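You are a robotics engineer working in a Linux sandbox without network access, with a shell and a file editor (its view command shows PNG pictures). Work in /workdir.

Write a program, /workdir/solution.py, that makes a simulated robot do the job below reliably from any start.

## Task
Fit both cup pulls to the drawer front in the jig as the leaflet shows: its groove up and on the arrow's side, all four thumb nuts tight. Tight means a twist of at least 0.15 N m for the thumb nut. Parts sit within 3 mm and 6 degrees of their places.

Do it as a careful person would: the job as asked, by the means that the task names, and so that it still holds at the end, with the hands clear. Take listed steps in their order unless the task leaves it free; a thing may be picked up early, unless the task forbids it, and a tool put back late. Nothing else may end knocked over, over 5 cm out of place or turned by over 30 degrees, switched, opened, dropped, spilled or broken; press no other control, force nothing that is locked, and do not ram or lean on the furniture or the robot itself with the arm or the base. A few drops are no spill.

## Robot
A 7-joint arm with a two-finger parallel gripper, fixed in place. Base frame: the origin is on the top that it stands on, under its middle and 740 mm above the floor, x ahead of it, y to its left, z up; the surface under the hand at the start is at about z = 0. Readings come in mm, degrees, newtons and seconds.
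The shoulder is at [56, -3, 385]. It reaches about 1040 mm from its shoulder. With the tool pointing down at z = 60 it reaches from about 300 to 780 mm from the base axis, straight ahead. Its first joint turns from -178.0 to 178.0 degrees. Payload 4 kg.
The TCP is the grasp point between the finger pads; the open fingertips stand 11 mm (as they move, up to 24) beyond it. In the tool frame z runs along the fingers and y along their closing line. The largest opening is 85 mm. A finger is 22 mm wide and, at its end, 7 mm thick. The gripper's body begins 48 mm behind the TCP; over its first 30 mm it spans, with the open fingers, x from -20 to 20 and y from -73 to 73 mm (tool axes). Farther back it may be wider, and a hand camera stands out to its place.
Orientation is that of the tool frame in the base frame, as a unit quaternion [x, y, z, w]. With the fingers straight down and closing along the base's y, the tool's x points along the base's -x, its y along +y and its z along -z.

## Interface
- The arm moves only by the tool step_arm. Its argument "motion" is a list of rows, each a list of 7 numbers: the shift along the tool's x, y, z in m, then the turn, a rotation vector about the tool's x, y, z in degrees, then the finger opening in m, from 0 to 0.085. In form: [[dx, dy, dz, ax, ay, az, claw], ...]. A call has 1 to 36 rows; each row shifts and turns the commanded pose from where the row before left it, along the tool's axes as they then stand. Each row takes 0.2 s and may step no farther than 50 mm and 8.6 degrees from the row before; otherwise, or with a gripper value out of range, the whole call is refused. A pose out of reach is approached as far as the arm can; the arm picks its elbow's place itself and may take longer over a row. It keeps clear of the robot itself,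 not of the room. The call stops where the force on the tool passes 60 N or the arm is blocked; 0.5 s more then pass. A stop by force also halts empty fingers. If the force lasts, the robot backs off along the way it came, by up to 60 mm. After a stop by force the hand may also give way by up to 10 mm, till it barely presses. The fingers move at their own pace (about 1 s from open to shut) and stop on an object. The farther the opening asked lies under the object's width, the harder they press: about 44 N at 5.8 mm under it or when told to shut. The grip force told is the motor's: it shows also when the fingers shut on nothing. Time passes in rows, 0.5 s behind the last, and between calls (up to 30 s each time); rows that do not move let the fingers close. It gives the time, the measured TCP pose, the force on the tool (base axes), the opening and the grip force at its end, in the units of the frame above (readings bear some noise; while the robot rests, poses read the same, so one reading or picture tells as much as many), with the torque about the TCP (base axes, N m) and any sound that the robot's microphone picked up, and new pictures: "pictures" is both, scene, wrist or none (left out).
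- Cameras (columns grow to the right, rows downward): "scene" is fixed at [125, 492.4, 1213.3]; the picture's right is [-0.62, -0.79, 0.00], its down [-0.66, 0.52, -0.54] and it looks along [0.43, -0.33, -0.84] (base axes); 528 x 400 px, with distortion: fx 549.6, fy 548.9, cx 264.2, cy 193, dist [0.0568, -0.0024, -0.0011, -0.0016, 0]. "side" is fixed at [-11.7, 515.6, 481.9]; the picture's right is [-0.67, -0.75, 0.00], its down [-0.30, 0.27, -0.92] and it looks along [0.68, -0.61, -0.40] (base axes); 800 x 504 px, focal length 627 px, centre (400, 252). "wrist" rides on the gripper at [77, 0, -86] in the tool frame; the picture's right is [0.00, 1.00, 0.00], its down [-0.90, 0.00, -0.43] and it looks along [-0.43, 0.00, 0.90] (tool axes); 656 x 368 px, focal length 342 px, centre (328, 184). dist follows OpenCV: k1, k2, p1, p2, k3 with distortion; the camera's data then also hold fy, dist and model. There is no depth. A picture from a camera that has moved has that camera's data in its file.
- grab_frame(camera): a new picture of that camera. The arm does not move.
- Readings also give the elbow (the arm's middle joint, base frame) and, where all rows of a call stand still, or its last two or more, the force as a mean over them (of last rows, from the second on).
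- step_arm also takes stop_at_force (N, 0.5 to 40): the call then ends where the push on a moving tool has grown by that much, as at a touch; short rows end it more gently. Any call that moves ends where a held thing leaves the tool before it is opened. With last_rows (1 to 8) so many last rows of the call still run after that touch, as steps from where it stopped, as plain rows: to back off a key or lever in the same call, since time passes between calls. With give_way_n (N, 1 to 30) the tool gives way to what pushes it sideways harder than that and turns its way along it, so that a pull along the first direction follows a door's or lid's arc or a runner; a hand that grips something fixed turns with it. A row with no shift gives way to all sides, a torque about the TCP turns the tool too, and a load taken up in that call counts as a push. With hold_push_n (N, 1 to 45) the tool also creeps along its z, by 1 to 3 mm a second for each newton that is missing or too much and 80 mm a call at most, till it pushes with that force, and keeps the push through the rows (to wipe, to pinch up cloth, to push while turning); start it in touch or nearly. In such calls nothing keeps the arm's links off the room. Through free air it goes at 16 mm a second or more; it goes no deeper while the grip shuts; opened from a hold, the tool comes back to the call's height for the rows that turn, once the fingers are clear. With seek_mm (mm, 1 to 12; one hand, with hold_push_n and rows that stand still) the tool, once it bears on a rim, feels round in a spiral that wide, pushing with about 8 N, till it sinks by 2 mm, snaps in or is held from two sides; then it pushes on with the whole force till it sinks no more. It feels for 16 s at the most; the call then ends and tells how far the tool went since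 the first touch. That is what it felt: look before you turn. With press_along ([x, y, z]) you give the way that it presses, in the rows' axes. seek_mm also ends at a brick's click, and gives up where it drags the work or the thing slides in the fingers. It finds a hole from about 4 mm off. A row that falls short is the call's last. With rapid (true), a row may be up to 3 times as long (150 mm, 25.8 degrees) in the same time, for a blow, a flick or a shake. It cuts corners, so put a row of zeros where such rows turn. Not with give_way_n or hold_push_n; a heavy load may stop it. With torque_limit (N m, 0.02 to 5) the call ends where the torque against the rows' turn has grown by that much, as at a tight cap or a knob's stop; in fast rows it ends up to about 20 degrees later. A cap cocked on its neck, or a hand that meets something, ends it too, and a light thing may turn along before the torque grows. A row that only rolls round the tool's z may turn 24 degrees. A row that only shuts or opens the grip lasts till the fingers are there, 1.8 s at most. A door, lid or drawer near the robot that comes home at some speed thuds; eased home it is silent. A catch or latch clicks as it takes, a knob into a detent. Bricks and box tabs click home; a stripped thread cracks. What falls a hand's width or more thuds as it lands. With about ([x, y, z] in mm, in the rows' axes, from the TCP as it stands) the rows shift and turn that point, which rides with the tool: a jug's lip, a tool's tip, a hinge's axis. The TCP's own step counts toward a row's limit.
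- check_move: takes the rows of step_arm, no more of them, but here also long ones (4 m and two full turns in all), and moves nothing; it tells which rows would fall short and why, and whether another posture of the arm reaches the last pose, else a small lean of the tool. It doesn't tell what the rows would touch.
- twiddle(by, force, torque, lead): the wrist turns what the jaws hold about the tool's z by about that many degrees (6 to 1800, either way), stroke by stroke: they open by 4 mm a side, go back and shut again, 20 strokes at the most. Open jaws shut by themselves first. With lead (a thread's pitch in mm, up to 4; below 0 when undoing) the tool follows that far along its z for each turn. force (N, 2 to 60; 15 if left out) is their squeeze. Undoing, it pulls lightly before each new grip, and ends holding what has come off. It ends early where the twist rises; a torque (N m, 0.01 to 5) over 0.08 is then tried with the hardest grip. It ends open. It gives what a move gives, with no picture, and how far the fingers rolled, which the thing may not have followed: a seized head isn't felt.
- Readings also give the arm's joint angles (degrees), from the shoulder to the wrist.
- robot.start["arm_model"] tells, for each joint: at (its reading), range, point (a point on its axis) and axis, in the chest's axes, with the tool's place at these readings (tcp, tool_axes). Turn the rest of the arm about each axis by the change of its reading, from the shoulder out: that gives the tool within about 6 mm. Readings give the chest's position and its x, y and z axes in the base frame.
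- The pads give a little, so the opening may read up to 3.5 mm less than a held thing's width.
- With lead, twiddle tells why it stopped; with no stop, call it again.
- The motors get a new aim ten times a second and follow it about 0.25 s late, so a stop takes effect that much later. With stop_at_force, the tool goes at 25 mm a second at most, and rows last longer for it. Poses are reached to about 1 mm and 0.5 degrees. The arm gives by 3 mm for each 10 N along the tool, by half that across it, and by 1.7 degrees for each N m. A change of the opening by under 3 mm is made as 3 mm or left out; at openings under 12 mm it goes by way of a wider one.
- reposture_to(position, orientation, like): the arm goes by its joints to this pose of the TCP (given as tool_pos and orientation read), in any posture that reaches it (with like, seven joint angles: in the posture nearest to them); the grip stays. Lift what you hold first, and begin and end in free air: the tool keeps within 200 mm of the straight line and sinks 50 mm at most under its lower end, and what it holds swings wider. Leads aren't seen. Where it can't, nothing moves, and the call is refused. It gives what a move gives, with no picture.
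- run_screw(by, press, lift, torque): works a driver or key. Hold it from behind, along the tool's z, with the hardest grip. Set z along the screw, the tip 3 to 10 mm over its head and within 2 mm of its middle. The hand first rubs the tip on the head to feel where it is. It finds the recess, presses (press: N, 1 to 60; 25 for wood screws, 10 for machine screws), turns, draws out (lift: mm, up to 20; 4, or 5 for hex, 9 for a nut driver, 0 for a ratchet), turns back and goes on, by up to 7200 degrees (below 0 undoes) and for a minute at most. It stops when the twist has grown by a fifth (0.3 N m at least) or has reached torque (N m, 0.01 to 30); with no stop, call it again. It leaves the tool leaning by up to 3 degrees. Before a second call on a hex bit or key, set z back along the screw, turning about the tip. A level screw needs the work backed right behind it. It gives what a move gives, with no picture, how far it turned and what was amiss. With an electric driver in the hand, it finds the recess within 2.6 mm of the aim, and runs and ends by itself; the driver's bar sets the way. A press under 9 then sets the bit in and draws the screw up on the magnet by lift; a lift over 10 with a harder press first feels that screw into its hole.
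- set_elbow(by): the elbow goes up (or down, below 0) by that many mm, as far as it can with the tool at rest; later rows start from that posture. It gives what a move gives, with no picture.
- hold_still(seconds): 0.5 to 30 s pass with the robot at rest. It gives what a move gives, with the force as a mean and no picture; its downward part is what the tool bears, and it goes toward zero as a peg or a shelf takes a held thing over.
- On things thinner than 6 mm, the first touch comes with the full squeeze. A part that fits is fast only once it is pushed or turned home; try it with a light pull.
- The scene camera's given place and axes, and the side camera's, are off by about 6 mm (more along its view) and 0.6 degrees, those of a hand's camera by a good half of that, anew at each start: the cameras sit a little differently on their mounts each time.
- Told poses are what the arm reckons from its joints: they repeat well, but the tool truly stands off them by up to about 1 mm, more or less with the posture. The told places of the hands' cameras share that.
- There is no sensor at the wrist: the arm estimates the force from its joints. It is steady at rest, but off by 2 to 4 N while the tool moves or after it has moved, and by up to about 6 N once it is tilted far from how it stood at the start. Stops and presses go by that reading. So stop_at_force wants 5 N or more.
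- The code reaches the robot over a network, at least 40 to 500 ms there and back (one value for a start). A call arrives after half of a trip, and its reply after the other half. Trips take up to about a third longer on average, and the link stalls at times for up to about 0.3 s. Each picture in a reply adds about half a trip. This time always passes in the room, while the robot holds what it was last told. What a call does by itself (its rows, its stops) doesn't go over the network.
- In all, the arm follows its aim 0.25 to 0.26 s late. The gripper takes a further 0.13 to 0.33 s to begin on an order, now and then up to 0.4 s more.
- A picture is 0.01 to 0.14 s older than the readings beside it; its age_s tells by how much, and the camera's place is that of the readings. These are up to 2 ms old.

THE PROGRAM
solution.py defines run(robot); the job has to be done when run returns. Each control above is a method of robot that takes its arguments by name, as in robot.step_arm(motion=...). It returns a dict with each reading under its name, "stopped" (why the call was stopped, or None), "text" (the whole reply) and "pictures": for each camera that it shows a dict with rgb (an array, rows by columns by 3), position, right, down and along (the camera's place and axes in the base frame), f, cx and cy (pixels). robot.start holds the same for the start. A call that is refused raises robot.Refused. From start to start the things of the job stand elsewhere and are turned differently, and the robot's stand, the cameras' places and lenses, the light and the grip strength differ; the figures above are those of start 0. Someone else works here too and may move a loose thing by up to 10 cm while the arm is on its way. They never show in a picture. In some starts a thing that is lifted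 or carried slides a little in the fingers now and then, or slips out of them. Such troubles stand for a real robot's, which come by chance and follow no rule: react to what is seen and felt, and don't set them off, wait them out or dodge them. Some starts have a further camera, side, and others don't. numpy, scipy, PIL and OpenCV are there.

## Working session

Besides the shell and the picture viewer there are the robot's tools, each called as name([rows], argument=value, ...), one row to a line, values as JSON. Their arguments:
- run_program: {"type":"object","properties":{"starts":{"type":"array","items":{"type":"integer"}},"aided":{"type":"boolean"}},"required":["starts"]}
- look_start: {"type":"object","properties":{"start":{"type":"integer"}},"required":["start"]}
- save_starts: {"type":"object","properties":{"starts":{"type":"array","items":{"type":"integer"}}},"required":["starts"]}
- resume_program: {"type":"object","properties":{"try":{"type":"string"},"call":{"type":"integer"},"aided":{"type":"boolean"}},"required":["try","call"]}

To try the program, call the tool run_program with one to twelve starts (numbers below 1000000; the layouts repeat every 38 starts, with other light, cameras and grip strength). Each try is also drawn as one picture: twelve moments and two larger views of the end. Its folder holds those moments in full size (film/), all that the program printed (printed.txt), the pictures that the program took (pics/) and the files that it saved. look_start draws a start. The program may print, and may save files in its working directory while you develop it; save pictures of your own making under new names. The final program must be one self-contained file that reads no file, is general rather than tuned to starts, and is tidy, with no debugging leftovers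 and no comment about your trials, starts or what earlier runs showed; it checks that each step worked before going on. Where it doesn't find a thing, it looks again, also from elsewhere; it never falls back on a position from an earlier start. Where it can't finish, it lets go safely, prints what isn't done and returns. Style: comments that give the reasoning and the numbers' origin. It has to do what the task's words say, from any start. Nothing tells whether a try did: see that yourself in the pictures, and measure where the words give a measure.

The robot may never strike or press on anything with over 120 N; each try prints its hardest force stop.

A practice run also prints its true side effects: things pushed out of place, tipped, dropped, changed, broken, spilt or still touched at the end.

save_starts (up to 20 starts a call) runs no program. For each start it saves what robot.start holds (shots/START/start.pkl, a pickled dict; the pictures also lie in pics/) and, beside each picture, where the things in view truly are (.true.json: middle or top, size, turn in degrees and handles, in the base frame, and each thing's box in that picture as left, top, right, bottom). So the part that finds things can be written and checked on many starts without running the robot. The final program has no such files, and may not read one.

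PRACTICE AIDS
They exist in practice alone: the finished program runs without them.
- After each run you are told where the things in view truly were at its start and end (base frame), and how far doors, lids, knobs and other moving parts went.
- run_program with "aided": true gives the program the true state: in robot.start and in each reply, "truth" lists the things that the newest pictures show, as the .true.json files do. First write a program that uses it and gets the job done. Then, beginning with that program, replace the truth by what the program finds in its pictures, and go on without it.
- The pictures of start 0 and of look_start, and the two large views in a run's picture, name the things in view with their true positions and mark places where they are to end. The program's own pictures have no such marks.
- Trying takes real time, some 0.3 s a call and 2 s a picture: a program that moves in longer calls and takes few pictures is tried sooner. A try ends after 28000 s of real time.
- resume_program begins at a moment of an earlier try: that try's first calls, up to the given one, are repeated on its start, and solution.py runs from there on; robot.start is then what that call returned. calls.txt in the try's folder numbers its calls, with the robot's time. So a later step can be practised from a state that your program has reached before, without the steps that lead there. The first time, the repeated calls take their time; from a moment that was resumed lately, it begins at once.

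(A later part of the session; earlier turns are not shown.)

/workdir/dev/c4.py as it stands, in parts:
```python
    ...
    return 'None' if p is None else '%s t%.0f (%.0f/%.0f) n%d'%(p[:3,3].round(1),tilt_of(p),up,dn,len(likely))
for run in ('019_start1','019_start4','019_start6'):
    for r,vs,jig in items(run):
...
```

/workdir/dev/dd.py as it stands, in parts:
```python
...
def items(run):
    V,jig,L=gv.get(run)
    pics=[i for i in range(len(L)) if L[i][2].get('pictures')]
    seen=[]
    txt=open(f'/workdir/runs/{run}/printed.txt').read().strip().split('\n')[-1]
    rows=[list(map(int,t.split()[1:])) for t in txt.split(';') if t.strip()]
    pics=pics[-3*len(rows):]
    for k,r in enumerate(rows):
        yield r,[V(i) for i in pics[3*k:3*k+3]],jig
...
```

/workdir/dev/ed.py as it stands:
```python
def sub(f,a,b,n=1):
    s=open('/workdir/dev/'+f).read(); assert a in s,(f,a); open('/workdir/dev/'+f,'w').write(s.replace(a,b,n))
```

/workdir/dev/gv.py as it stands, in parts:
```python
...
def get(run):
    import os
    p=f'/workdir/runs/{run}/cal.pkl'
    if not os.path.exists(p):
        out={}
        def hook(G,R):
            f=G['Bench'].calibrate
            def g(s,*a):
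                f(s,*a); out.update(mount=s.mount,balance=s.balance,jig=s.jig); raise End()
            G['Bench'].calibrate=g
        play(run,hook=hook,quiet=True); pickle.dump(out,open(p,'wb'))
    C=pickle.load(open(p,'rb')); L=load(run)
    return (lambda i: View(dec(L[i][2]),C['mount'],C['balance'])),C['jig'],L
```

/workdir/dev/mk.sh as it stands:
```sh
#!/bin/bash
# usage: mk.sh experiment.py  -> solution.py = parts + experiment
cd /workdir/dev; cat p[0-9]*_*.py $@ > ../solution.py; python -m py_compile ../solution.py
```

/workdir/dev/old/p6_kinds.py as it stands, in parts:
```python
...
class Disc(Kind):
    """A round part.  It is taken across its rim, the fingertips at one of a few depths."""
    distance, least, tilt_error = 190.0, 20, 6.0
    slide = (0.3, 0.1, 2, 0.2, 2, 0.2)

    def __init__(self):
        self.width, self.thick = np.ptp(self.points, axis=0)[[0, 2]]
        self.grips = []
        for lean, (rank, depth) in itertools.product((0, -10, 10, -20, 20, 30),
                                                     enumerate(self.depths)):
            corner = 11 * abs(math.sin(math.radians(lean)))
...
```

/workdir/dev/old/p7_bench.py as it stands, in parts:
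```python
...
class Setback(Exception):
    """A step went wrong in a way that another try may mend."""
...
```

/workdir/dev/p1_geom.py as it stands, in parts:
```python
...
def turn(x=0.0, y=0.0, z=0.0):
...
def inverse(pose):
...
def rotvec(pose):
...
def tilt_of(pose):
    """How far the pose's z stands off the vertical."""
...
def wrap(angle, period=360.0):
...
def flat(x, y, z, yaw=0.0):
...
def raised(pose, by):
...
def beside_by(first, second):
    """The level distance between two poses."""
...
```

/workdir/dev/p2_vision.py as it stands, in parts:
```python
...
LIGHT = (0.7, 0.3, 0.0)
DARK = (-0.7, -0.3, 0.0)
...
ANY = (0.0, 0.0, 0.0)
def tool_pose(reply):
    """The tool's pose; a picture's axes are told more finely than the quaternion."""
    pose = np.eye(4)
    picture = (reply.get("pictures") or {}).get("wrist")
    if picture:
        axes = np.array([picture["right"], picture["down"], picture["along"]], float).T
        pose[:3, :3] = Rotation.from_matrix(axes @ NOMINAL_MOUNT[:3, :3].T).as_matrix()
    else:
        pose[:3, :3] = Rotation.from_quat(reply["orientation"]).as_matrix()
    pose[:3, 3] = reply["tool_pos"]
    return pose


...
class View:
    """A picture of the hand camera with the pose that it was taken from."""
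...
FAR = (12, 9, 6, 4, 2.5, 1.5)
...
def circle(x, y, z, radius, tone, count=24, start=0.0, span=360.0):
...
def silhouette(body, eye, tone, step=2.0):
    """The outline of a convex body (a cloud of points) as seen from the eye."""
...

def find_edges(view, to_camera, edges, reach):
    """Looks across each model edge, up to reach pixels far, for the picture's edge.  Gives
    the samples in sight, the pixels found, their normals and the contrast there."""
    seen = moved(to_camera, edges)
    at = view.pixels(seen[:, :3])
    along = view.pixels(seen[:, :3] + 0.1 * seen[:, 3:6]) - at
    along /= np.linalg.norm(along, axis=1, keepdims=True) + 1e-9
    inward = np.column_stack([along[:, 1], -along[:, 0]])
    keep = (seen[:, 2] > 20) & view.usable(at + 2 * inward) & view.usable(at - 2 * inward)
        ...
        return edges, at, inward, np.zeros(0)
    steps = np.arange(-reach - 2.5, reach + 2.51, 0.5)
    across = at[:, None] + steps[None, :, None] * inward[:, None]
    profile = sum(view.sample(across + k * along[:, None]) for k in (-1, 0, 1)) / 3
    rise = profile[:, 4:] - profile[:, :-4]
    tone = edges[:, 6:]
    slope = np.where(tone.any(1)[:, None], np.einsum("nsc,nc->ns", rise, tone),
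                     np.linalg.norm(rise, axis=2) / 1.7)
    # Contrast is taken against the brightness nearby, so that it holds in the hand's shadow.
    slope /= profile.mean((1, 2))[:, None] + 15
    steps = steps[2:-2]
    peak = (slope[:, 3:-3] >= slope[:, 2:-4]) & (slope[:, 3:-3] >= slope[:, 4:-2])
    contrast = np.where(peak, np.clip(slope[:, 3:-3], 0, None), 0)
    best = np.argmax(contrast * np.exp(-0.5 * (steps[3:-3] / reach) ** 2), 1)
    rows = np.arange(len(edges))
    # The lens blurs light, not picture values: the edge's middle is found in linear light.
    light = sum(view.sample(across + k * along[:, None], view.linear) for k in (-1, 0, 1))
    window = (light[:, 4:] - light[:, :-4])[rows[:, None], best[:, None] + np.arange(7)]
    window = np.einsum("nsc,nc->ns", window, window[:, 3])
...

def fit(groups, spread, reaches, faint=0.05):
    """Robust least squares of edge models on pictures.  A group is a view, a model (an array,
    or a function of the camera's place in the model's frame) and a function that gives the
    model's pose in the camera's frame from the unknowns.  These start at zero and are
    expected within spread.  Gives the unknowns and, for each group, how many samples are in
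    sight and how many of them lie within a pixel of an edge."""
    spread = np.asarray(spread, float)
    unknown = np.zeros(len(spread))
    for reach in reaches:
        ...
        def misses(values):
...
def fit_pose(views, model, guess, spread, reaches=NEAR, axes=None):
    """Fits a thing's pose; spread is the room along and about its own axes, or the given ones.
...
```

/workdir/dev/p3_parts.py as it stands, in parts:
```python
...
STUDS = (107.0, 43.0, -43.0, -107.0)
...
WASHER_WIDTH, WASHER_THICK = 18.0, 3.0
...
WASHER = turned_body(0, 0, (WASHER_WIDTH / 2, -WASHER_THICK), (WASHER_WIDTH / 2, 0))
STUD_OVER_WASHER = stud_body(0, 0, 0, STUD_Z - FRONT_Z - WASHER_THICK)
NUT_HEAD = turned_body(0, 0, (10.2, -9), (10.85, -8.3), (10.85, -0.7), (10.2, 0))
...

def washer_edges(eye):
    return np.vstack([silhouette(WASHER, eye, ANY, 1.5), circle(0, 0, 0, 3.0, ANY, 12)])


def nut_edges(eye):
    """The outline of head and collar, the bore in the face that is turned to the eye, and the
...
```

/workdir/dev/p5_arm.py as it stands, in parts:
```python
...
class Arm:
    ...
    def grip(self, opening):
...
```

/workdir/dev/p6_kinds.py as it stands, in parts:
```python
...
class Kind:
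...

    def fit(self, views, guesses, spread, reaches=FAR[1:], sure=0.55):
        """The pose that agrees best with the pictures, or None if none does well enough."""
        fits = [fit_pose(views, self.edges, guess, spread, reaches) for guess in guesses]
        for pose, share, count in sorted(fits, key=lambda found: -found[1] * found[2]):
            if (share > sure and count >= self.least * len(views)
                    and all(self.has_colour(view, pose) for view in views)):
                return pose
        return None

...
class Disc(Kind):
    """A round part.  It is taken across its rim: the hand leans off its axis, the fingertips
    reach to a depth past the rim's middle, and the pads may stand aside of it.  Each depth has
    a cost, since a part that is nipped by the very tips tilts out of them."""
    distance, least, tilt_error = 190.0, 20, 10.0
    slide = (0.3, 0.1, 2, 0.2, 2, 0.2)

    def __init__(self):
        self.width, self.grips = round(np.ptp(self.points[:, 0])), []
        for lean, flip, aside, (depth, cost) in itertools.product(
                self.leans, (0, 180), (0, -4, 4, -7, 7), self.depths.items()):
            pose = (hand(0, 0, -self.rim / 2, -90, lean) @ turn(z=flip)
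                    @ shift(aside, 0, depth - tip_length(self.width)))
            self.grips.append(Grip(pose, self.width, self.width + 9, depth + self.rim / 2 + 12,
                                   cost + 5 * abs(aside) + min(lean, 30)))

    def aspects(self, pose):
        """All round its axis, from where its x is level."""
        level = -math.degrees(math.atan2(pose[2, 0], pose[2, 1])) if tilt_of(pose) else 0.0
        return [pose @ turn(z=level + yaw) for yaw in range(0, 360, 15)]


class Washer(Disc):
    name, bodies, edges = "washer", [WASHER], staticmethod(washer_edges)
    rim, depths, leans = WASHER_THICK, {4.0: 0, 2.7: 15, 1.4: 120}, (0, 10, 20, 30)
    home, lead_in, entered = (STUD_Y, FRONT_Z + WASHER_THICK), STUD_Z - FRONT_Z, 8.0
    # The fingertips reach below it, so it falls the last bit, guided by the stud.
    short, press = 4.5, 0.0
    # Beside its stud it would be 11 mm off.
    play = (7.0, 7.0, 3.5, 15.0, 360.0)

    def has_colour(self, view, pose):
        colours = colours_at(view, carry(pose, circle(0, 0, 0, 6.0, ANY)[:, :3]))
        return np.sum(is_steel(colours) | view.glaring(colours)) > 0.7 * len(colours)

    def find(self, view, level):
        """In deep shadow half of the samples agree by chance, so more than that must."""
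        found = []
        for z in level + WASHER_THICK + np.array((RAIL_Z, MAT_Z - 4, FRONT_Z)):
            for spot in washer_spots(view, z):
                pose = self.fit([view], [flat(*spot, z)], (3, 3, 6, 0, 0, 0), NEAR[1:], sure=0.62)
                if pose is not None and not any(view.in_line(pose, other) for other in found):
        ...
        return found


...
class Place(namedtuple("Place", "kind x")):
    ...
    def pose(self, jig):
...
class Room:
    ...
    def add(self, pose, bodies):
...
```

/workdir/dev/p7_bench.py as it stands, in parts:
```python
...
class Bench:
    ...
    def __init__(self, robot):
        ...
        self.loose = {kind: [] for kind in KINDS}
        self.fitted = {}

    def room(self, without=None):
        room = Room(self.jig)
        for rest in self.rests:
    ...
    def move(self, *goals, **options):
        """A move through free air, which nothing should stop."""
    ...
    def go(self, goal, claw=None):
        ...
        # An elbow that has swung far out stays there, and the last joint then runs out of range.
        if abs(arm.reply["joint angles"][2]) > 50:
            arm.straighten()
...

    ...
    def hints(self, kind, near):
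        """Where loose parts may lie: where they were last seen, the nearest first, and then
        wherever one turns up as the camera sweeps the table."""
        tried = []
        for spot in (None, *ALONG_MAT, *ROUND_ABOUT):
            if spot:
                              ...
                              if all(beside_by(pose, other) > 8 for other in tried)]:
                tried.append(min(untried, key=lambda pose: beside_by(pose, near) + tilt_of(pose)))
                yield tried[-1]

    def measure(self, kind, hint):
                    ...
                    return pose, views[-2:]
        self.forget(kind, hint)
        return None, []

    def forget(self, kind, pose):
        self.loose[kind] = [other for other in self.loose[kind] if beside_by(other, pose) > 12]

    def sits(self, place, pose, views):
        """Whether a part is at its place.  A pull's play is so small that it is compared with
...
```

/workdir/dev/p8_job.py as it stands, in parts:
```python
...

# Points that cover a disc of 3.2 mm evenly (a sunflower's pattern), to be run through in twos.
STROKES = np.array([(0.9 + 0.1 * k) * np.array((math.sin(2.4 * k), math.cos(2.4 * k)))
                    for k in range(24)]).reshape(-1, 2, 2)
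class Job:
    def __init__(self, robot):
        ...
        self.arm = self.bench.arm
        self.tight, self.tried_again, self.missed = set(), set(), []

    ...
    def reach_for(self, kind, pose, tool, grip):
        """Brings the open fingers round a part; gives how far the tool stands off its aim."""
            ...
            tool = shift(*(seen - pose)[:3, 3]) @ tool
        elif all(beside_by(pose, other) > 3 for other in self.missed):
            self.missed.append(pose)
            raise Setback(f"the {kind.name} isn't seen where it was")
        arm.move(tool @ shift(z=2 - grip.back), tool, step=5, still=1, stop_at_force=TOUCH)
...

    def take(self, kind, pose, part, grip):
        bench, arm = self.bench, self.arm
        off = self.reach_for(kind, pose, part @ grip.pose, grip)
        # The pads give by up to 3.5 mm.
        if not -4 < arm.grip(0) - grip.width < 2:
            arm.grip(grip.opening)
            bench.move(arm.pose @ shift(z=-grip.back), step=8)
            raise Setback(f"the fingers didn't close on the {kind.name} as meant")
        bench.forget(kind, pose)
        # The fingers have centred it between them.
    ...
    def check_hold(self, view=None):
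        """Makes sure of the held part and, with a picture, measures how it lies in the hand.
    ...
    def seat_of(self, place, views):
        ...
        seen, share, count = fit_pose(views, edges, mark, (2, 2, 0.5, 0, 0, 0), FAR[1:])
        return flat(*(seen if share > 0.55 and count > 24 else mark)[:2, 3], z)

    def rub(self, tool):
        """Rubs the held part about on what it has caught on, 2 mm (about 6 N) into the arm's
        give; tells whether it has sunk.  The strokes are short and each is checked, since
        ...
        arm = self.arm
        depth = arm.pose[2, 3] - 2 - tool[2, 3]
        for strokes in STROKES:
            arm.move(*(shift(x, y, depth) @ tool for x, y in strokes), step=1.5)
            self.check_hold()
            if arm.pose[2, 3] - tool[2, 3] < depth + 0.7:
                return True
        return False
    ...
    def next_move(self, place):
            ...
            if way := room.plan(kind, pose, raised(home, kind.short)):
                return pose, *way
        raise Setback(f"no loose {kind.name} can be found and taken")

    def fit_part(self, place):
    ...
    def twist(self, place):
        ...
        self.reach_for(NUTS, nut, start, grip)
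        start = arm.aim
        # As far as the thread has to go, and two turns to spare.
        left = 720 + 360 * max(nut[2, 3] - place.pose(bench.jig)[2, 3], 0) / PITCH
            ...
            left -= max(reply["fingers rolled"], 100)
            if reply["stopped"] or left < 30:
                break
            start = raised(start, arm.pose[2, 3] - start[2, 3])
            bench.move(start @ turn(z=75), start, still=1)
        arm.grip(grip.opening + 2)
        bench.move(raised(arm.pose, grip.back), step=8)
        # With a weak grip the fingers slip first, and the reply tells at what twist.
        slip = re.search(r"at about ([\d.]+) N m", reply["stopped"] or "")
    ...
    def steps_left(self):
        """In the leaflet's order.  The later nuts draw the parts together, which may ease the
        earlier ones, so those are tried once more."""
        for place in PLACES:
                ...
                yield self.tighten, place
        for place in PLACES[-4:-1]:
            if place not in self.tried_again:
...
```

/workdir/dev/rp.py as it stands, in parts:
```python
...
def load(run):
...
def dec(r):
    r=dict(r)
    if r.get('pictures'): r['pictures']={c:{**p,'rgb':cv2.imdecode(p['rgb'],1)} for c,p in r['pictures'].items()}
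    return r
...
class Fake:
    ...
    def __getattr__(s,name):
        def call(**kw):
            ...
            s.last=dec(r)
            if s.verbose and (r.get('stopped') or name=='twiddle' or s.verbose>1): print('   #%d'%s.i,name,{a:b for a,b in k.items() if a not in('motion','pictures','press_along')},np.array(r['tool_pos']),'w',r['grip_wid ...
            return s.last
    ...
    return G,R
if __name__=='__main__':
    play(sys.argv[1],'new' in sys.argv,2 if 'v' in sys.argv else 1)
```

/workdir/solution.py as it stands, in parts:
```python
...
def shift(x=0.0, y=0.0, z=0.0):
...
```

```bash
pkill -f ws.py; cd /workdir/dev; cat > w2.py <<'E'
from lib import *
import lib,pickle,collections,dd
from rp import load,dec
import os
if not os.path.exists('/tmp/wset.pkl'):
    W=pickle.load(open('/tmp/wA.pkl','rb')); D=[]; Ls={}
    for w in W:
        L=Ls.setdefault(w['run'],None) or load(w['run']); Ls={w['run']:L}
        reps=[{k:L[i][2][k] for k in ('pictures','tool_pos','orientation','grip_width')} for i in w['idx'][-2:]]
        g=flat(*w['true'][:2],w['true'][2]+1.3) if w['true'] is not None else w['found'] if w['found'] is not None else w['hint']
        D.append(dict(run=w['run'],cls='false' if w['true'] is None else 'rail' if w['true'][2]<30 else 'seated',reps=reps,mount=w['mount'],balance=w['balance'],guess=g))
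    import gv
    for run in ('019_start1','019_start4','019_start6'):
        V,jig,L=gv.get(run); C=pickle.load(open(f'/workdir/runs/{run}/cal.pkl','rb'))
        pics=[i for i in range(len(L)) if L[i][2].get('pictures')]
        rows=[list(map(int,t.split()[1:])) for t in open(f'/workdir/runs/{run}/printed.txt').read().strip().split('\n')[-1].split(';') if t.strip()]
        pics=pics[-3*len(rows):]
        for k,r in enumerate(rows):
            if r[2]==11: D.append(dict(run=run,cls='mat',reps=[{q:L[i][2][q] for q in ('pictures','tool_pos','orientation','grip_width')} for i in pics[3*k:3*k+2]],mount=C['mount'],balance=C['balance'],guess=flat(r[0],r[1],12)))
    pickle.dump(D,open('/tmp/wset.pkl','wb'))
D=pickle.load(open('/tmp/wset.pkl','rb'))
for d in D: d['views']=[View(dec(r),d['mount'],d['balance']) for r in d['reps']]
def top(eye): return np.vstack([circle(0,0,0,9,ANY,38),circle(0,0,0,3,ANY,12)])
def two(eye):
    rim=circle(0,0,0,9,ANY,38); side=3*(rim[:,:3]@eye)/9/np.linalg.norm(eye)>0.8
    rim[side,6:]=LIGHT; low=circle(0,0,-3,9,DARK,38)[side]
    return np.vstack([rim,low,circle(0,0,0,3,ANY,12)])
def ev(model):
    R=collections.defaultdict(list)
    for d in D:
        fits=[fit_pose(d['views'],model,raised(d['guess'],z),(3,3,4,5,5,3),FAR[1:]) for z in (0,-3,3)]
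        p,s,c=max(fits,key=lambda f:f[1]*f[2]); z0={'rail':20,'seated':73.5,'mat':12,'false':0}[d['cls']]
        R[d['cls']].append((s,*(p[:2,3]-d['guess'][:2,3]),p[2,3]-z0,tilt_of(p)))
    for k,r in R.items():
        r=np.array(r); print('  %6s n%d share %.2f..%.2f..%.2f'%(k,len(r),r[:,0].min(),np.median(r[:,0]),r[:,0].max()),'' if k=='false' else 'xyz %s +- %s tilt %.1f max %.1f'%(r[:,1:4].mean(0),r[:,1:4].std(0),r[:,4].mean(),r[:,4].max()))
if __name__=='__main__':
    src=open('p2_vision.py').read(); a=src.index('def find_edges'); b=src.index('def fit(')
    for floor in (0,2,4):
        exec(src[a:b].replace('slope /= profile.mean((1, 2))[:, None] + 15','slope = (slope - %d) / (profile.mean((1, 2))[:, None] + 15)'%floor),lib.__dict__)
        for name,m in (('sil',washer_edges),('top',top),('two',two)):
            print(floor,name); ev(m)
E
python w2.py
```

```text
0 sil
    rail n24 share 0.73..0.79..0.86 xyz [ 0.1 -0.2  0.2] +- [0.6 0.4 0.3] tilt 2.5 max 9.7
  seated n26 share 0.68..0.82..0.92 xyz [-0.  -0.   1.2] +- [0.6 0.6 0.6] tilt 4.6 max 10.3
   false n15 share 0.07..0.32..0.56 
     mat n9 share 0.56..0.72..0.89 xyz [-0.  -0.5  0. ] +- [0.3 0.6 0.6] tilt 1.9 max 6.3
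0 top
    rail n24 share 0.80..0.97..1.00 xyz [ 0.1 -0.3 -0.1] +- [0.6 0.4 0.4] tilt 0.7 max 2.1
  seated n26 share 0.73..0.90..0.96 xyz [ 0.1 -0.1  0.4] +- [0.6 0.6 0.5] tilt 1.3 max 3.1
   false n15 share 0.05..0.30..0.60 
     mat n9 share 0.66..0.87..0.98 xyz [-0.1 -0.4 -0.1] +- [0.4 0.6 0.4] tilt 1.4 max 2.3
0 two
    rail n24 share 0.70..0.85..0.88 xyz [ 0.1 -0.3 -0.1] +- [0.6 0.4 0.4] tilt 0.7 max 2.3
  seated n26 share 0.74..0.91..0.97 xyz [ 0.1 -0.2  0.5] +- [0.6 0.6 0.3] tilt 1.0 max 2.6
   false n15 share 0.06..0.20..0.47 
     mat n9 share 0.61..0.91..0.96 xyz [-0.  -0.4 -0.2] +- [0.3 0.6 0.4] tilt 1.1 max 2.2
2 sil
    rail n24 share 0.69..0.76..0.86 xyz [ 0.1 -0.2  0.2] +- [0.6 0.4 0.3] tilt 2.0 max 5.5
  seated n26 share 0.69..0.81..0.92 xyz [-0.  -0.   1.2] +- [0.6 0.6 0.5] tilt 4.5 max 10.4
   false n15 share 0.07..0.19..0.36 
     mat n9 share 0.54..0.70..0.85 xyz [-0.  -0.5  0.2] +- [0.3 0.7 1. ] tilt 2.3 max 8.4
2 top
    rail n24 share 0.79..0.94..1.00 xyz [ 0.1 -0.3 -0.1] +- [0.6 0.4 0.4] tilt 0.7 max 2.4
  seated n26 share 0.74..0.89..0.96 xyz [ 0.1 -0.1  0.4] +- [0.6 0.6 0.5] tilt 1.3 max 3.1
   false n15 share 0.04..0.20..0.35 
     mat n9 share 0.65..0.81..0.97 xyz [-0.1 -0.4 -0.1] +- [0.4 0.6 0.4] tilt 1.4 max 2.4
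2 two
    rail n24 share 0.66..0.82..0.88 xyz [ 0.1 -0.3 -0.1] +- [0.6 0.4 0.4] tilt 0.8 max 2.6
  seated n26 share 0.72..0.91..0.97 xyz [ 0.1 -0.2  0.5] +- [0.6 0.6 0.3] tilt 1.1 max 2.7
   false n15 share 0.04..0.17..0.24 
     mat n9 share 0.60..0.85..0.96 xyz [-0.  -0.4 -0.2] +- [0.3 0.6 0.4] tilt 1.1 max 2.2
4 sil
    rail n24 share 0.68..0.74..0.85 xyz [ 0.1 -0.2  0.2] +- [0.6 0.4 0.3] tilt 2.1 max 7.0
  seated n26 share 0.58..0.81..0.92 xyz [-0.  -0.   1.2] +- [0.6 0.6 0.5] tilt 4.5 max 10.3
   false n15 share 0.07..0.17..0.29 
     mat n9 share 0.50..0.65..0.81 xyz [-0.  -0.4  0.4] +- [0.3 0.6 1.2] tilt 1.9 max 9.5
4 top
    rail n24 share 0.74..0.93..1.00 xyz [ 0.1 -0.3 -0.1] +- [0.6 0.4 0.4] tilt 0.8 max 2.6
  seated n26 share 0.73..0.89..0.95 xyz [ 0.1 -0.1  0.4] +- [0.6 0.6 0.5] tilt 1.2 max 3.2
   false n15 share 0.06..0.17..0.27 
     mat n9 share 0.62..0.77..0.96 xyz [-0.1 -0.4 -0.1] +- [0.4 0.6 0.4] tilt 1.3 max 2.4
4 two
    rail n24 share 0.63..0.80..0.88 xyz [ 0.1 -0.3 -0.1] +- [0.6 0.4 0.4] tilt 0.9 max 2.7
  seated n26 share 0.72..0.91..0.96 xyz [ 0.1 -0.2  0.5] +- [0.6 0.6 0.3] tilt 1.1 max 2.7
   false n15 share 0.05..0.12..0.22 
     mat n9 share 0.58..0.81..0.94 xyz [-0.  -0.4 -0.2] +- [0.3 0.6 0.4] tilt 1.2 max 2.2
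```

```bash
cd /workdir/dev; cat > ed1.py <<'E'
from ed import sub
sub('p2_vision.py','''    # Contrast is taken against the brightness nearby, so that it holds in the hand's shadow.
    slope /= profile.mean((1, 2))[:, None] + 15
''','''    # Contrast is what exceeds the grain, against the brightness nearby; so it holds in shadow.
    slope = (slope - 2.5) / (profile.mean((1, 2))[:, None] + 15)
''')
sub('p3_parts.py','''def washer_edges(eye):
    return np.vstack([silhouette(WASHER, eye, ANY, 1.5), circle(0, 0, 0, 3.0, ANY, 12)])


''','')
sub('p3_parts.py','''STUD_OVER_WASHER =''','''# Its side mirrors what it lies on, so only the rims of its top are clear.
WASHER_EDGES = np.vstack([circle(0, 0, 0, WASHER_WIDTH / 2, ANY, 38), circle(0, 0, 0, 3, ANY, 12)])
STUD_OVER_WASHER =''')
sub('p6_kinds.py','[WASHER], staticmethod(washer_edges)','[WASHER], WASHER_EDGES')
sub('p8_job.py','washer_edges','WASHER_EDGES')
sub('p6_kinds.py','''        """In deep shadow half of the samples agree by chance, so more than that must."""
''','')
sub('p6_kinds.py','NEAR[1:], sure=0.62)','NEAR[1:])')
sub('p6_kinds.py','reaches=FAR[1:], sure=0.55)','reaches=FAR[1:])')
sub('p6_kinds.py','share > sure and','share > 0.55 and')
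sub('p6_kinds.py','190.0, 20, 10.0','190.0, 20, 6.0')
E
python ed1.py; cat > x8.py <<'E'

_seat_of = Job.seat_of
_errs = iter([(0.3, 1.3), (2.0, -0.8), (1.5, 2.0), (2.0, 0), (0, -2.0), (-1.5, 1.5), (1.3, 0), (-2, 0), (0, 2.0), (1.5, -1.5), (0, 1.2)])
def _bad_seat(self, place, views):
    return shift(*next(_errs, (0, 0))) @ _seat_of(self, place, views)
Job.seat_of = _bad_seat
_twist = Job.tighten
def _no_twist(self, place):
    self.tight.add(place)
Job.tighten = _no_twist
E
./mk.sh x8.py xl.py; ls -ld --time-style=full-iso ../runs/020_*/ ../runs/020_*/solution.py | awk '{print $7,$9}' | cut -c1-8,19- | paste - -
```

```text
18:56:07 ../runs/020_start0/	18:34:54 ../runs/020_start0/solution.py
18:52:24 ../runs/020_start10/	18:35:02 ../runs/020_start10/solution.py
18:55:51 ../runs/020_start13/	18:35:02 ../runs/020_start13/solution.py
18:55:46 ../runs/020_start15/	18:34:54 ../runs/020_start15/solution.py
18:51:58 ../runs/020_start16/	18:35:02 ../runs/020_start16/solution.py
18:51:13 ../runs/020_start3/	18:34:54 ../runs/020_start3/solution.py
19:34:14 ../runs/020_start31/	18:35:02 ../runs/020_start31/solution.py
18:51:40 ../runs/020_start7/	18:34:53 ../runs/020_start7/solution.py
```

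run_program(starts=[3,13,15,16], aided=true)

```text
start 3: the program ran to its end; ended at 719 s after 280 calls; force stops 0; side effects: none; picture: runs/021_start3/film.png
truly, at the start (base frame, mm): drawer front middle [600.0, -43.0, 27.0], turned -180.0 degrees; copper cup pull middle [865.0, 10.0, 41.0], turned -180.0 degrees; copper cup pull middle [865.0, 125.0, 41.0], turned -180.0 degrees; thick washer middle [365.0, -10.0, 19.0], turned -180.0 degrees; thick washer middle [305.0, -10.0, 19.0], turned -180.0 degrees; thick washer middle [365.0, 45.0, 19.0], turned -180.0 degrees; thick washer middle [305.0, 45.0, 19.0], turned -180.0 degrees; thumb nut middle [365.0, 115.0, 16.0], turned 180.0 degrees; thumb nut middle [305.0, 115.0, 16.0], turned 180.0 degrees; thumb nut middle [365.0, 175.0, 16.0], turned 180.0 degrees; thumb nut middle [305.0, 175.0, 16.0], turned 180.0 degrees
truly, at the end (base frame, mm): drawer front middle [601.0, 61.0, 63.0], turned 179.0 degrees; copper cup pull middle [675.0, 60.0, 57.0], turned 180.0 degrees; copper cup pull middle [526.0, 61.0, 57.0], turned 180.0 degrees; thick washer middle [643.0, 54.0, 72.0], turned -166.0 degrees; thick washer middle [494.0, 55.0, 72.0], turned -143.0 degrees; thick washer middle [707.0, 54.0, 72.0], turned -165.0 degrees; thick washer middle [557.0, 55.0, 72.0], turned -158.0 degrees; thumb nut middle [558.0, 55.0, 85.0], turned -180.0 degrees; thumb nut middle [494.0, 55.0, 85.0], turned 151.0 degrees; thumb nut middle [707.0, 54.0, 85.0], turned 171.0 degrees; thumb nut middle [643.0, 54.0, 85.0], turned 180.0 degrees; pull jig middle [600.0, 60.0, 32.0], turned 180.0 degrees; drawer project board middle [600.0, 80.0, 19.0], turned 180.0 degrees
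Done.

start 13: the program ran to its end; ended at 740 s after 316 calls; force stops 0; side effects: none; picture: runs/021_start13/film.png
truly, at the start (base frame, mm): drawer front middle [600.0, -143.0, 27.0], turned -180.0 degrees; copper cup pull middle [865.0, -90.0, 41.0], turned -180.0 degrees; copper cup pull middle [865.0, 25.0, 41.0], turned -180.0 degrees; thick washer middle [365.0, -110.0, 19.0], turned -180.0 degrees; thick washer middle [305.0, -110.0, 19.0], turned -180.0 degrees; thick washer middle [365.0, -55.0, 19.0], turned -180.0 degrees; thick washer middle [305.0, -55.0, 19.0], turned -180.0 degrees; thumb nut middle [365.0, 15.0, 16.0], turned 180.0 degrees; thumb nut middle [305.0, 15.0, 16.0], turned 180.0 degrees; thumb nut middle [365.0, 75.0, 16.0], turned 180.0 degrees; thumb nut middle [305.0, 75.0, 16.0], turned 180.0 degrees; pull jig middle [600.0, -40.0, 32.0], turned -180.0 degrees; drawer project board middle [600.0, -20.0, 19.0], turned -180.0 degrees; drawer leaflet middle [611.0, -338.0, 133.0], turned 176.0 degrees
truly, at the end (base frame, mm): drawer front middle [600.0, -39.0, 63.0], turned 180.0 degrees; copper cup pull middle [675.0, -40.0, 57.0], turned -180.0 degrees; copper cup pull middle [525.0, -39.0, 57.0], turned 180.0 degrees; thick washer middle [643.0, -46.0, 72.0], turned 162.0 degrees; thick washer middle [493.0, -45.0, 72.0], turned -171.0 degrees; thick washer middle [706.0, -46.0, 72.0], turned 163.0 degrees; thick washer middle [558.0, -45.0, 72.0], turned 165.0 degrees; thumb nut middle [707.0, -46.0, 85.0], turned 153.0 degrees; thumb nut middle [557.0, -45.0, 85.0], turned 165.0 degrees; thumb nut middle [643.0, -46.0, 85.0], turned 147.0 degrees; thumb nut middle [493.0, -45.0, 85.0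], turned 149.0 degrees; pull jig middle [600.0, -40.0, 32.0], turned -180.0 degrees; drawer project board middle [600.0, -20.0, 19.0], turned -180.0 degrees
Done.

start 15: the program ran to its end; ended at 612 s after 254 calls; force stops 0; side effects: none; picture: runs/021_start15/film.png
truly, at the start (base frame, mm): drawer front middle [650.0, -193.0, 27.0], turned -180.0 degrees; copper cup pull middle [915.0, -140.0, 41.0], turned -180.0 degrees; copper cup pull middle [915.0, -25.0, 41.0], turned -180.0 degrees; thick washer middle [415.0, -160.0, 19.0], turned -180.0 degrees; thick washer middle [355.0, -160.0, 19.0], turned -180.0 degrees; thick washer middle [415.0, -105.0, 19.0], turned -180.0 degrees; thick washer middle [355.0, -105.0, 19.0], turned -180.0 degrees; thumb nut middle [415.0, -35.0, 16.0], turned 180.0 degrees; thumb nut middle [355.0, -35.0, 16.0], turned 180.0 degrees; thumb nut middle [415.0, 25.0, 16.0], turned 180.0 degrees; thumb nut middle [337.0, 11.0, 16.0], turned -161.0 degrees; pull jig middle [650.0, -90.0, 32.0], turned -180.0 degrees; drawer project board middle [650.0, -70.0, 19.0], turned -180.0 degrees
truly, at the end (base frame, mm): drawer front middle [649.0, -89.0, 63.0], turned -180.0 degrees; copper cup pull middle [725.0, -89.0, 57.0], turned -180.0 degrees; copper cup pull middle [575.0, -90.0, 57.0], turned 180.0 degrees; thick washer middle [693.0, -96.0, 72.0], turned 165.0 degrees; thick washer middle [543.0, -97.0, 72.0], turned 165.0 degrees; thick washer middle [757.0, -95.0, 72.0], turned 179.0 degrees; thick washer middle [607.0, -97.0, 72.0], turned 167.0 degrees; thumb nut middle [757.0, -95.0, 85.0], turned 180.0 degrees; thumb nut middle [607.0, -96.0, 85.0], turned 165.0 degrees; thumb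 nut middle [693.0, -95.0, 85.0], turned 165.0 degrees; thumb nut middle [543.0, -96.0, 85.0], turned 175.0 degrees; pull jig middle [650.0, -90.0, 32.0], turned -180.0 degrees; drawer project board middle [650.0, -70.0, 19.0], turned -180.0 degrees
Done.

start 16: the program ran to its end; ended at 794 s after 279 calls; force stops 0; side effects: none; picture: runs/021_start16/film.png
truly, at the start (base frame, mm): drawer front middle [600.0, -143.0, 27.0], turned -180.0 degrees; copper cup pull middle [865.0, -90.0, 41.0], turned -180.0 degrees; copper cup pull middle [865.0, 25.0, 41.0], turned -180.0 degrees; thick washer middle [365.0, -110.0, 19.0], turned -180.0 degrees; thick washer middle [305.0, -110.0, 19.0], turned -180.0 degrees; thick washer middle [365.0, -55.0, 19.0], turned -180.0 degrees; thick washer middle [305.0, -55.0, 19.0], turned -180.0 degrees; thumb nut middle [365.0, 15.0, 16.0], turned 180.0 degrees; thumb nut middle [305.0, 15.0, 16.0], turned 180.0 degrees; thumb nut middle [346.0, 57.0, 16.0], turned -85.0 degrees; thumb nut middle [305.0, 75.0, 16.0], turned 180.0 degrees; pull jig middle [600.0, -40.0, 32.0], turned -180.0 degrees; drawer project board middle [600.0, -20.0, 19.0], turned -180.0 degrees
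truly, at the end (base frame, mm): drawer front middle [601.0, -41.0, 63.0], turned 179.0 degrees; copper cup pull middle [676.0, -41.0, 57.0], turned 180.0 degrees; copper cup pull middle [525.0, -39.0, 57.0], turned -180.0 degrees; thick washer middle [643.0, -47.0, 72.0], turned 175.0 degrees; thick washer middle [493.0, -46.0, 72.0], turned 165.0 degrees; thick washer middle [707.0, -47.0, 72.0], turned 180.0 degrees; thick washer middle [558.0, -46.0, 72.0], turned 164.0 degrees; thumb nut middle [708.0, -47.0, 85.0], turned -179.0 degrees; thumb nut middle [557.0, -45.0, 85.0], turned 163.0 degrees; thumb nut middle [644.0, -47.0, 85.0], turned -101.0 degrees; thumb nut middle [493.0, -45.0, 85.0], turned 150.0 degrees; pull jig middle [601.0, -40.0, 32.0], turned 180.0 degrees; drawer project board middle [600.0, -20.0, 19.0], turned 180.0 degrees
Done.
```

```bash
cd /workdir/dev; cat > rb.py <<'E'
from rp import *
for run in sys.argv[1:]:
    L=load(run); out=''
    for i,(n,k,r) in enumerate(L):
        if n!='step_arm' or k['motion'][-1][6]>0.001: continue
        m=np.array(k['motion']); st=np.linalg.norm(m[:,:3],axis=1).max()*1000
        if 'stop_at_force' in k:
            if not out.endswith('.') and 'pictures' in k and not ('stop_at_force' in L[i-1][1]): out+='\n  w%.0f '%r['grip_width']
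            out+=' [%.1f%s]'%(r['tool_pos'][2],'s' if r['stopped'] else ''); 
        elif 0.5<st<1.52: out+='(%.1f %.0f|%.0f).'%(r['tool_pos'][2],r['contact_force'][2],np.hypot(*r['contact_force'][:2]))
    print(run,out)
E
python rb.py 021_start13 021_start16
```

```text
021_start13 
  w41  [62.8s](62.8 5|2).(62.8 5|3).(62.8 3|3).(62.8 4|1).(62.8 6|2).(62.8 7|5).(62.7 4|3).(62.6 3|2).(62.2 5|1).(62.0 6|6).(61.2 4|4). [60.9s]
  w41  [65.0s](64.9 5|1).(64.9 5|1).(64.6 4|2).(62.1 -0|2). [61.8s]
  w58  [106.0s](105.8 3|2).(105.8 2|2).(105.7 1|3).(105.7 2|2).(103.3 -3|1). [75.0s]
  w18  [106.7s](106.7 4|2).(106.7 4|2).(106.7 3|1).(106.6 3|1).(106.6 3|2).(106.6 4|2).(106.6 2|1).(106.8 -2|1).(106.5 1|2).(105.7 3|9).(106.3 2|0).(105.3 -0|1). [95.8]
  w18  [108.4s](108.4 4|1).(108.4 4|2).(106.0 0|3). [98.4]
  w18  [108.4s](108.4 5|1).(108.5 5|3).(108.5 4|3).(108.5 4|2).(108.5 4|1).(108.5 5|2).(108.4 4|3).(108.4 3|3).(108.4 4|1).(108.4 4|1).(108.4 3|4).(107.7 -1|7). [108.0s](107.8 4|2).(106.3 1|3). [97.6]
  w17  [109.1s](109.0 7|2).(109.1 6|2).(107.0 1|3). [98.7](49.5 -2|1). [112.4s](112.4 5|1).(112.4 5|1).(112.4 4|2).(112.4 4|2).(112.4 5|1).(112.5 5|3).(112.5 4|3).(112.7 3|2).(112.5 4|1).(112.5 3|2).(112.5 3|3).(112.4 2|3). [112.6s](112.8 4|2).(112.7 5|4).(112.6 3|3).(110.8 -1|2). [105.1s]
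  w22  [112.8s](112.8 5|1).(112.8 5|2).(112.7 4|3).(112.9 4|2).(112.9 5|1).(112.8 5|2).(113.0 4|2).(113.0 3|2).(110.7 0|1). [105.7s]
  w22  [106.1s]
  w21  [106.2s]
021_start16 
  w42  [61.6s]
  w42  [63.3s](63.3 3|2).(63.1 3|2).(63.0 2|2).(62.9 3|2).(62.9 4|1).(62.1 2|3).(62.3 -0|3).(62.6 -1|2).(62.6 2|5).(62.6 4|8).(62.8 -0|4).(62.5 -2|2). [64.7s](64.4 3|5).(64.4 3|7).(64.3 0|6).(64.3 2|4).(64.3 2|3).(64.3 3|5).(64.2 3|8).(62.0 -1|4). [61.0s]
  w58  [104.8s](103.1 -2|1). [74.8s]
  w18  [107.4s](107.3 2|1).(107.4 3|2).(105.3 -1|1). [95.9]
  w18  [97.2]
  w18  [107.0s](106.9 4|1).(106.8 4|1).(107.0 2|1).(104.4 -0|1). [96.9]
  w18  [107.5s](105.7 -0|1). [97.7]
  w22  [112.7s](112.7 2|0).(112.7 2|1).(112.9 1|2).(112.9 2|1).(112.5 3|1).(112.6 4|2).(112.8 2|3).(112.9 2|2).(110.6 0|2). [105.6]
  w22  [112.4s](112.4 3|1).(112.4 3|2).(112.5 2|3).(112.5 2|2).(112.4 4|1).(112.4 4|1).(110.8 -1|1). [105.2]
  w22  [112.1s](112.2 3|1).(112.2 3|2).(112.2 2|2).(109.7 -2|1). [104.9s]
  w21  [105.3s]
```

```bash
cd /workdir/dev; cat > tw.py <<'E'
from rp import *
for run in sys.argv[1:]:
    L=load(run); print(run)
    for i,(n,k,r) in enumerate(L):
        if n=='twiddle' and 'refused' not in r:
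            p=L[i-1][2]; J=lambda r:np.array(r['joint angles']).round().astype(int)[[2,4,6]]
            print('  #%d by%.0f'%(i,k['by']),J(p),'->',J(r),'%.0fs'%(r['time']-p['time']),r['fingers rolled'],'d',(np.array(r['tool_pos'])-p['tool_pos']).round(1),(r['stopped'] or '')[:60])
E
python tw.py 020_start13 020_start16
```

```text
020_start13
  #155 by900 [ 1 -1 76] -> [ 25 -27 -90] 62s 900.0 d [ 0.4  1.2 -1.5] 
  #157 by900 [-14  14  67] -> [ 22 -23 -93] 62s 900.0 d [ 0.9  0.8 -1. ] 
  #159 by900 [-16  17  66] -> [  4  -4 -18] 60s 610.0 d [ 0.8  1.6 -0.6] the twist at the wrist rose to the torque asked for
  #182 by900 [-18  20  61] -> [ 25 -27 -87] 63s 900.0 d [ 1.1  1.4 -0.6] 
  #184 by900 [-19  21  61] -> [ 25 -27 -88] 63s 900.0 d [-0.1  0.6 -2.1] 
  #186 by900 [-19  21  61] -> [ 10 -10 -34] 61s 630.0 d [-0.1  2.3 -1.6] the twist at the wrist rose to the torque asked for
  #212 by900 [-18  22  57] -> [ 27 -33 -77] 62s 900.0 d [-0.1  0.8 -1.3] 
  #214 by900 [-18  23  56] -> [ 28 -32 -79] 62s 900.0 d [-0.5  0.  -1. ] 
  #216 by900 [-19  24  55] -> [  37  -43 -110] 50s 561.0 d [ 0.4  0.4 -0.5] the twist at the wrist rose to the torque asked for
  #243 by900 [-17  23  54] -> [ 27 -38 -70] 63s 900.0 d [ 0.7  0.8 -1.7] 
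  #245 by900 [-17  25  53] -> [ 27 -38 -70] 62s 900.0 d [ 0.5  1.1 -2. ] 
  #247 by900 [-17  25  52] -> [ 34 -43 -92] 49s 554.0 d [0.5 1.1 0. ] the twist at the wrist rose to the torque asked for
  #255 by900 [-16  16  66] -> [  6  -7 -24] 37s 272.0 d [-0.1  0.5 -0.1] the twist at the wrist rose to the torque asked for
  #263 by900 [-17  18  63] -> [  43  -45 -165] 71s 811.0 d [1.  0.7 0.7] 
  #271 by900 [-14  15  65] -> [  42  -44 -143] 57s 590.0 d [-0.5  0.2  0.3] the twist at the wrist rose to the torque asked for
  #279 by900 [-16  20  58] -> [  48  -53 -162] 41s 420.0 d [0.3 0.  0.5] the twist at the wrist rose to the torque asked for
  #292 by900 [-16  20  58] -> [-6  7 22] 47s 395.0 d [ 0.1  0.5 -0.3] the twist at the wrist rose to the torque asked for
020_start16
  #173 by900 [-10  11  69] -> [ 23 -24 -92] 64s 900.0 d [-0.1 -1.2 -1. ] 
  #175 by900 [-16  16  66] -> [ 22 -23 -94] 63s 900.0 d [-0.1 -1.  -2.3] 
  #177 by900 [-16  17  66] -> [ 15 -15 -59] 32s 366.0 d [-0.5 -0.2  0.2] the twist at the wrist rose to the torque asked for
  #203 by900 [-18  20  62] -> [ 25 -28 -86] 63s 900.0 d [-0.1  1.5 -1.8] 
  #205 by900 [-19  21  61] -> [ 25 -27 -87] 64s 900.0 d [ 0.4  0.7 -2. ] 
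  #207 by900 [-19  21  60] -> [ 16 -17 -54] 32s 361.0 d [ 0.4 -0.9 -0.6] the twist at the wrist rose to the torque asked for
  #233 by900 [-18  22  57] -> [ 27 -33 -78] 64s 900.0 d [-0.3  0.6 -1.2] 
  #235 by900 [-18  23  56] -> [ 27 -32 -78] 63s 900.0 d [ 0.4 -0.8 -0.8] 
  #237 by900 [-19  24  56] -> [ 20 -24 -54] 31s 370.0 d [-0.3  0.4 -0.5] the twist at the wrist rose to the torque asked for
  #263 by900 [-19  27  51] -> [ 27 -37 -72] 64s 900.0 d [ 0.6  0.2 -0.7] 
  #265 by900 [-18  26  52] -> [ 27 -37 -71] 63s 900.0 d [ 0.1  0.4 -2.3] 
  #267 by900 [-18  26  52] -> [ 22 -30 -54] 32s 380.0 d [ 0.6  1.1 -1. ] the twist at the wrist rose to the torque asked for
  #275 by862 [-17  17  66] -> [-12  12  46] 13s 17.0 d [-0.1  0.1  0.4] the twist at the wrist rose to the torque asked for
  #283 by866 [-18  19  62] -> [-12  14  44] 14s 17.0 d [0.7 0.7 0. ] the twist at the wrist rose to the torque asked for
  #291 by900 [-17  22  57] -> [-17  21  55] 12s 1.0 d [ 0.2 -0.3 -0.2] the twist at the wrist rose to the torque asked for
```

```bash
cd /workdir/dev; cat > sl.py <<'E'
from rp import *
import glob
for p in sorted(glob.glob('/workdir/runs/0[12]*_start*/log.pkl')):
    run=p.split('/')[3]
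    if run<'017': continue
    try: txt=open(f'/workdir/runs/{run}/printed.txt').read()
    except: continue
    if 'left the tool' not in txt and 'slipped' not in txt: continue
    L=load(run)
    for i,e in enumerate(L):
        if len(e)==3 and 'left the tool' in (e[2].get('stopped') or ''):
            j=i
            while not (L[j-1][1].get('motion',[[0]*7])[-1][6]>0.001): j-=1
            g=L[j][2]; r=e[2]
            print(run,i,'w%.0f'%g['grip_width'],'calls since grip',i-j,'dt %.1f'%(r['time']-g['time']),'moved',np.array(r['tool_pos'])-g['tool_pos'],'w now',r['grip_width'],r['stopped'][:18],'of',len(e[1]['motion']))
E
python sl.py; grep -A8 "left the tool" /tmp/t10 | grep -v "^   #" | cut -c1-130 | head -30
```

```text
018_start10 201 w17 calls since grip 3 dt 5.3 moved [214.7   8.2  90.5] w now 0.0 stopped in row 11: of 16
018_start10 310 w22 calls since grip 4 dt 8.5 moved [ 1.1  0.  90.7] w now 0.0 stopped in row 9:  of 14
018_start10 421 w22 calls since grip 3 dt 5.2 moved [ 157.7 -103.1   97.5] w now 0.0 stopped in row 9:  of 14
018_start7 20 w42 calls since grip 2 dt 2.6 moved [-0.8 -0.3 52.5] w now 30.8 stopped in row 2:  of 2
020_start10 166 w22 calls since grip 3 dt 3.7 moved [ 71.2 -31.6  32.2] w now 0.0 stopped in row 5:  of 20
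020_start10 181 w22 calls since grip 3 dt 3.9 moved [ 76.6 -33.3  45.1] w now 0.0 stopped in row 5:  of 18
Setback: a move fell short (stopped in row 5: the held thing left the tool; the commanded pose is now the measured one).
#169 jig (600.3 -88.8 -0.2|0.1 0.0 -0.0)
#173 measure thumb nut None 
#175 measure thumb nut (383.2 18.1 21.3|-88.9 1.1 1.9) true [384.  17.  16.] y-175.0 t0
#179  took lean 0 roll -6 w 22.0 cost 0 off (0.4 0.0 -0.6|0.0 0.0 0.0)
Setback: a move fell short (stopped in row 5: the held thing left the tool; the commanded pose is now the measured one).
#184 jig (600.3 -88.8 -0.2|0.1 0.0 -0.0)
#186 measure thumb nut (427.9 -3.8 21.6|178.9 -0.6 1.4) true [428.  -5.  16.] y175.0 t0
#190  took lean 0 roll 5 w 22.0 cost 0 off (0.7 -0.0 -0.2|0.0 0.0 0.0)
#192  seat (-1.1 -1.7 -0.0|-0.1 -0.0 0.0)
#198  in (-2.0 -1.4 5.2|-105.2 0.3 1.0)
#203 measure thumb nut (641.9 -96.0 91.5|0.1 -0.6 0.4) true [642. -97.  85.] y177.0 t0
```

```bash
cd /workdir/dev; cat > ed1.py <<'E'
from ed import sub
sub('p8_job.py','''on, 2 mm (about 6 N) into the arm's''','''on, 3 mm (about 6 N) into the arm's''')
sub('p8_job.py','''        depth = arm.pose[2, 3] - 2 - tool[2, 3]
        for strokes in STROKES:
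            arm.move(*(shift(x, y, depth) @ tool for x, y in strokes), step=1.5)
            self.check_hold()
            if arm.pose[2, 3] - tool[2, 3] < depth + 0.7:
''','''        caught = arm.pose[2, 3]
        pressed = raised(tool, caught - 3 - tool[2, 3])
        for strokes in STROKES:
            arm.move(*(shift(x, y) @ pressed for x, y in strokes), step=1.5)
            self.check_hold()
            if arm.pose[2, 3] < caught - 1.3:
''')
sub('p8_job.py','disc of 3.2 mm','disc of 3.5 mm')
sub('p8_job.py','(0.9 + 0.1 * k)','(1.2 + 0.1 * k)')
sub('p8_job.py','''        start = arm.aim
        # As far''','''        start = arm.aim
        # As far''')
sub('p8_job.py','''            if reply["stopped"] or left < 30:
                break
            start = raised(start, arm.pose[2, 3] - start[2, 3])
            bench.move(start @ turn(z=75), start, still=1)
        arm.grip(grip.opening + 2)
        bench.move(raised(arm.pose, grip.back), step=8)
''','''            # It ends up to 300 degrees on, so the way back is told by its middle.
            gone = 150 + wrap(rotvec(inverse(start) @ arm.pose)[2] - 150)
            above = raised(start, arm.pose[2, 3] - start[2, 3] + grip.back)
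            bench.move(raised(arm.pose, grip.back), above @ turn(z=gone / 2), above, step=8)
            if reply["stopped"] or left < 30:
                break
            bench.move(raised(above, -grip.back), step=5, still=1, claw=grip.opening)
''')
sub('p8_job.py','''earlier ones, so those are tried once more."""''','''earlier ones, so all are tried once more."""''')
sub('p8_job.py','PLACES[-4:-1]','PLACES[-len(STUDS):]')
sub('p8_job.py','self.tight, self.tried_again, self.missed = set(), set(), []','self.tight, self.tried_again = set(), set()')
sub('p8_job.py','''        elif all(beside_by(pose, other) > 3 for other in self.missed):
            self.missed.append(pose)
''','''        elif not bench.misses_at(pose):
            bench.misses.append(pose)
''')
sub('p8_job.py','''        off = self.reach_for(kind, pose, part @ grip.pose, grip)
''','''        off = self.reach_for(kind, pose, part @ grip.pose, grip)
''')
sub('p8_job.py','''            bench.move(arm.pose @ shift(z=-grip.back), step=8)
            raise Setback(f"the fingers didn't''','''            bench.move(arm.pose @ shift(z=-grip.back), step=8)
            bench.misses.append(pose)
            raise Setback(f"the fingers didn't''')
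sub('p8_job.py','''                return pose, *way
''','''                return pose, *way
            bench.misses.append(pose)
''')
sub('p7_bench.py','''        self.fitted = {}

''','''        self.fitted = {}
        self.misses = []       # where a part was sought or reached for in vain

''')
sub('p7_bench.py','''        """Where loose parts may lie: where they were last seen, the nearest first, and then
        wherever one turns up as the camera sweeps the table."""
        tried = []
''','''        """Where loose parts may lie: where they were last seen, the near and level ones first,
        and then wherever one turns up as the camera sweeps the table."""
        def bother(pose):
            return beside_by(pose, near) * (1 + tilt_of(pose) / 90 + 5 * self.misses_at(pose))

        tried = []
''')
sub('p7_bench.py','key=lambda pose: beside_by(pose, near) + tilt_of(pose)))','key=bother))')
sub('p7_bench.py','''        self.forget(kind, hint)
        return None, []
''','''        self.forget(kind, hint)
        self.misses.append(hint)
        return None, []

    def misses_at(self, pose):
        return sum(beside_by(pose, miss) < 6 for miss in self.misses)
''')
sub('p7_bench.py','abs(arm.reply["joint angles"][2]) > 50','abs(arm.reply["joint angles"][2]) > 45')
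E
python ed1.py; cat > x9.py <<'E'

import random as _random
_run9 = run
class _Dropper:
    """dev only: emulates slips at a random way along the carry"""
    def __init__(self, robot, kinds, most):
        self._r = robot; self.start = robot.start; self.Refused = robot.Refused
        self.rnd = _random.Random(int(sum(robot.start['pictures']['wrist']['rgb'][::7, ::7, 0].ravel().astype(int))) + SALT)
        self.left = None; self.job = None; self.count = Counter(); self.kinds = kinds; self.most = most
    def __getattr__(self, name): return getattr(self._r, name)
    def step_arm(self, motion, **kw):
        held = self.job.bench.held
        if not held: self.left = None
        elif self.left is None:
            n = len(self.job.bench.fitted); self.left = 1e9
            if self.rnd.random() < self.kinds[held.kind.name] and self.count[n] < self.most:
                self.left = self.rnd.uniform(30, 260); self.n = n
        if held and 'stop_at_force' not in kw and 'hold_push_n' not in kw:
            for k, row in enumerate(motion):
                self.left -= 1000 * np.linalg.norm(row[:3])
                if self.left < 0 and np.linalg.norm(row[:3]) > 0.008:
                    self.count[self.n] += 1; self.left = 1e9
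                    rows = [list(r) for r in motion[:k + 2]]
                    for r in rows[max(k - 1, 0):]: r[6] = min((held.grip.width + 14) / 1000, 0.085)
                    self._r.step_arm(motion=rows, pictures='none')
                    r = dict(self._r.step_arm(motion=[[0.0] * 7] * 2, pictures='none'))
                    r['stopped'] = 'DROP ' + held.kind.name[-4:]
                    return r
        return self._r.step_arm(motion=motion, **kw)
SALT = 0
DROPS = {'pull': 0.6, 'drawer front': 0.6, 'washer': 0.6, 'thumb nut': 0.6}
def _no_twist(self, place): self.tight.add(place)
Job.tighten = _no_twist
_init = Job.__init__
def _init9(self, robot):
    _init(self, robot); robot.job = self
Job.__init__ = _init9
_print = print
def print(*a): _print(' '.join(map(str, a)).replace('Setback: ', '').replace('a move fell short ', ''), end=' ')
def run(robot): _run9(_Dropper(robot, DROPS, 1))
E
./mk.sh x9.py xl.py
```

```text
(no output)
```

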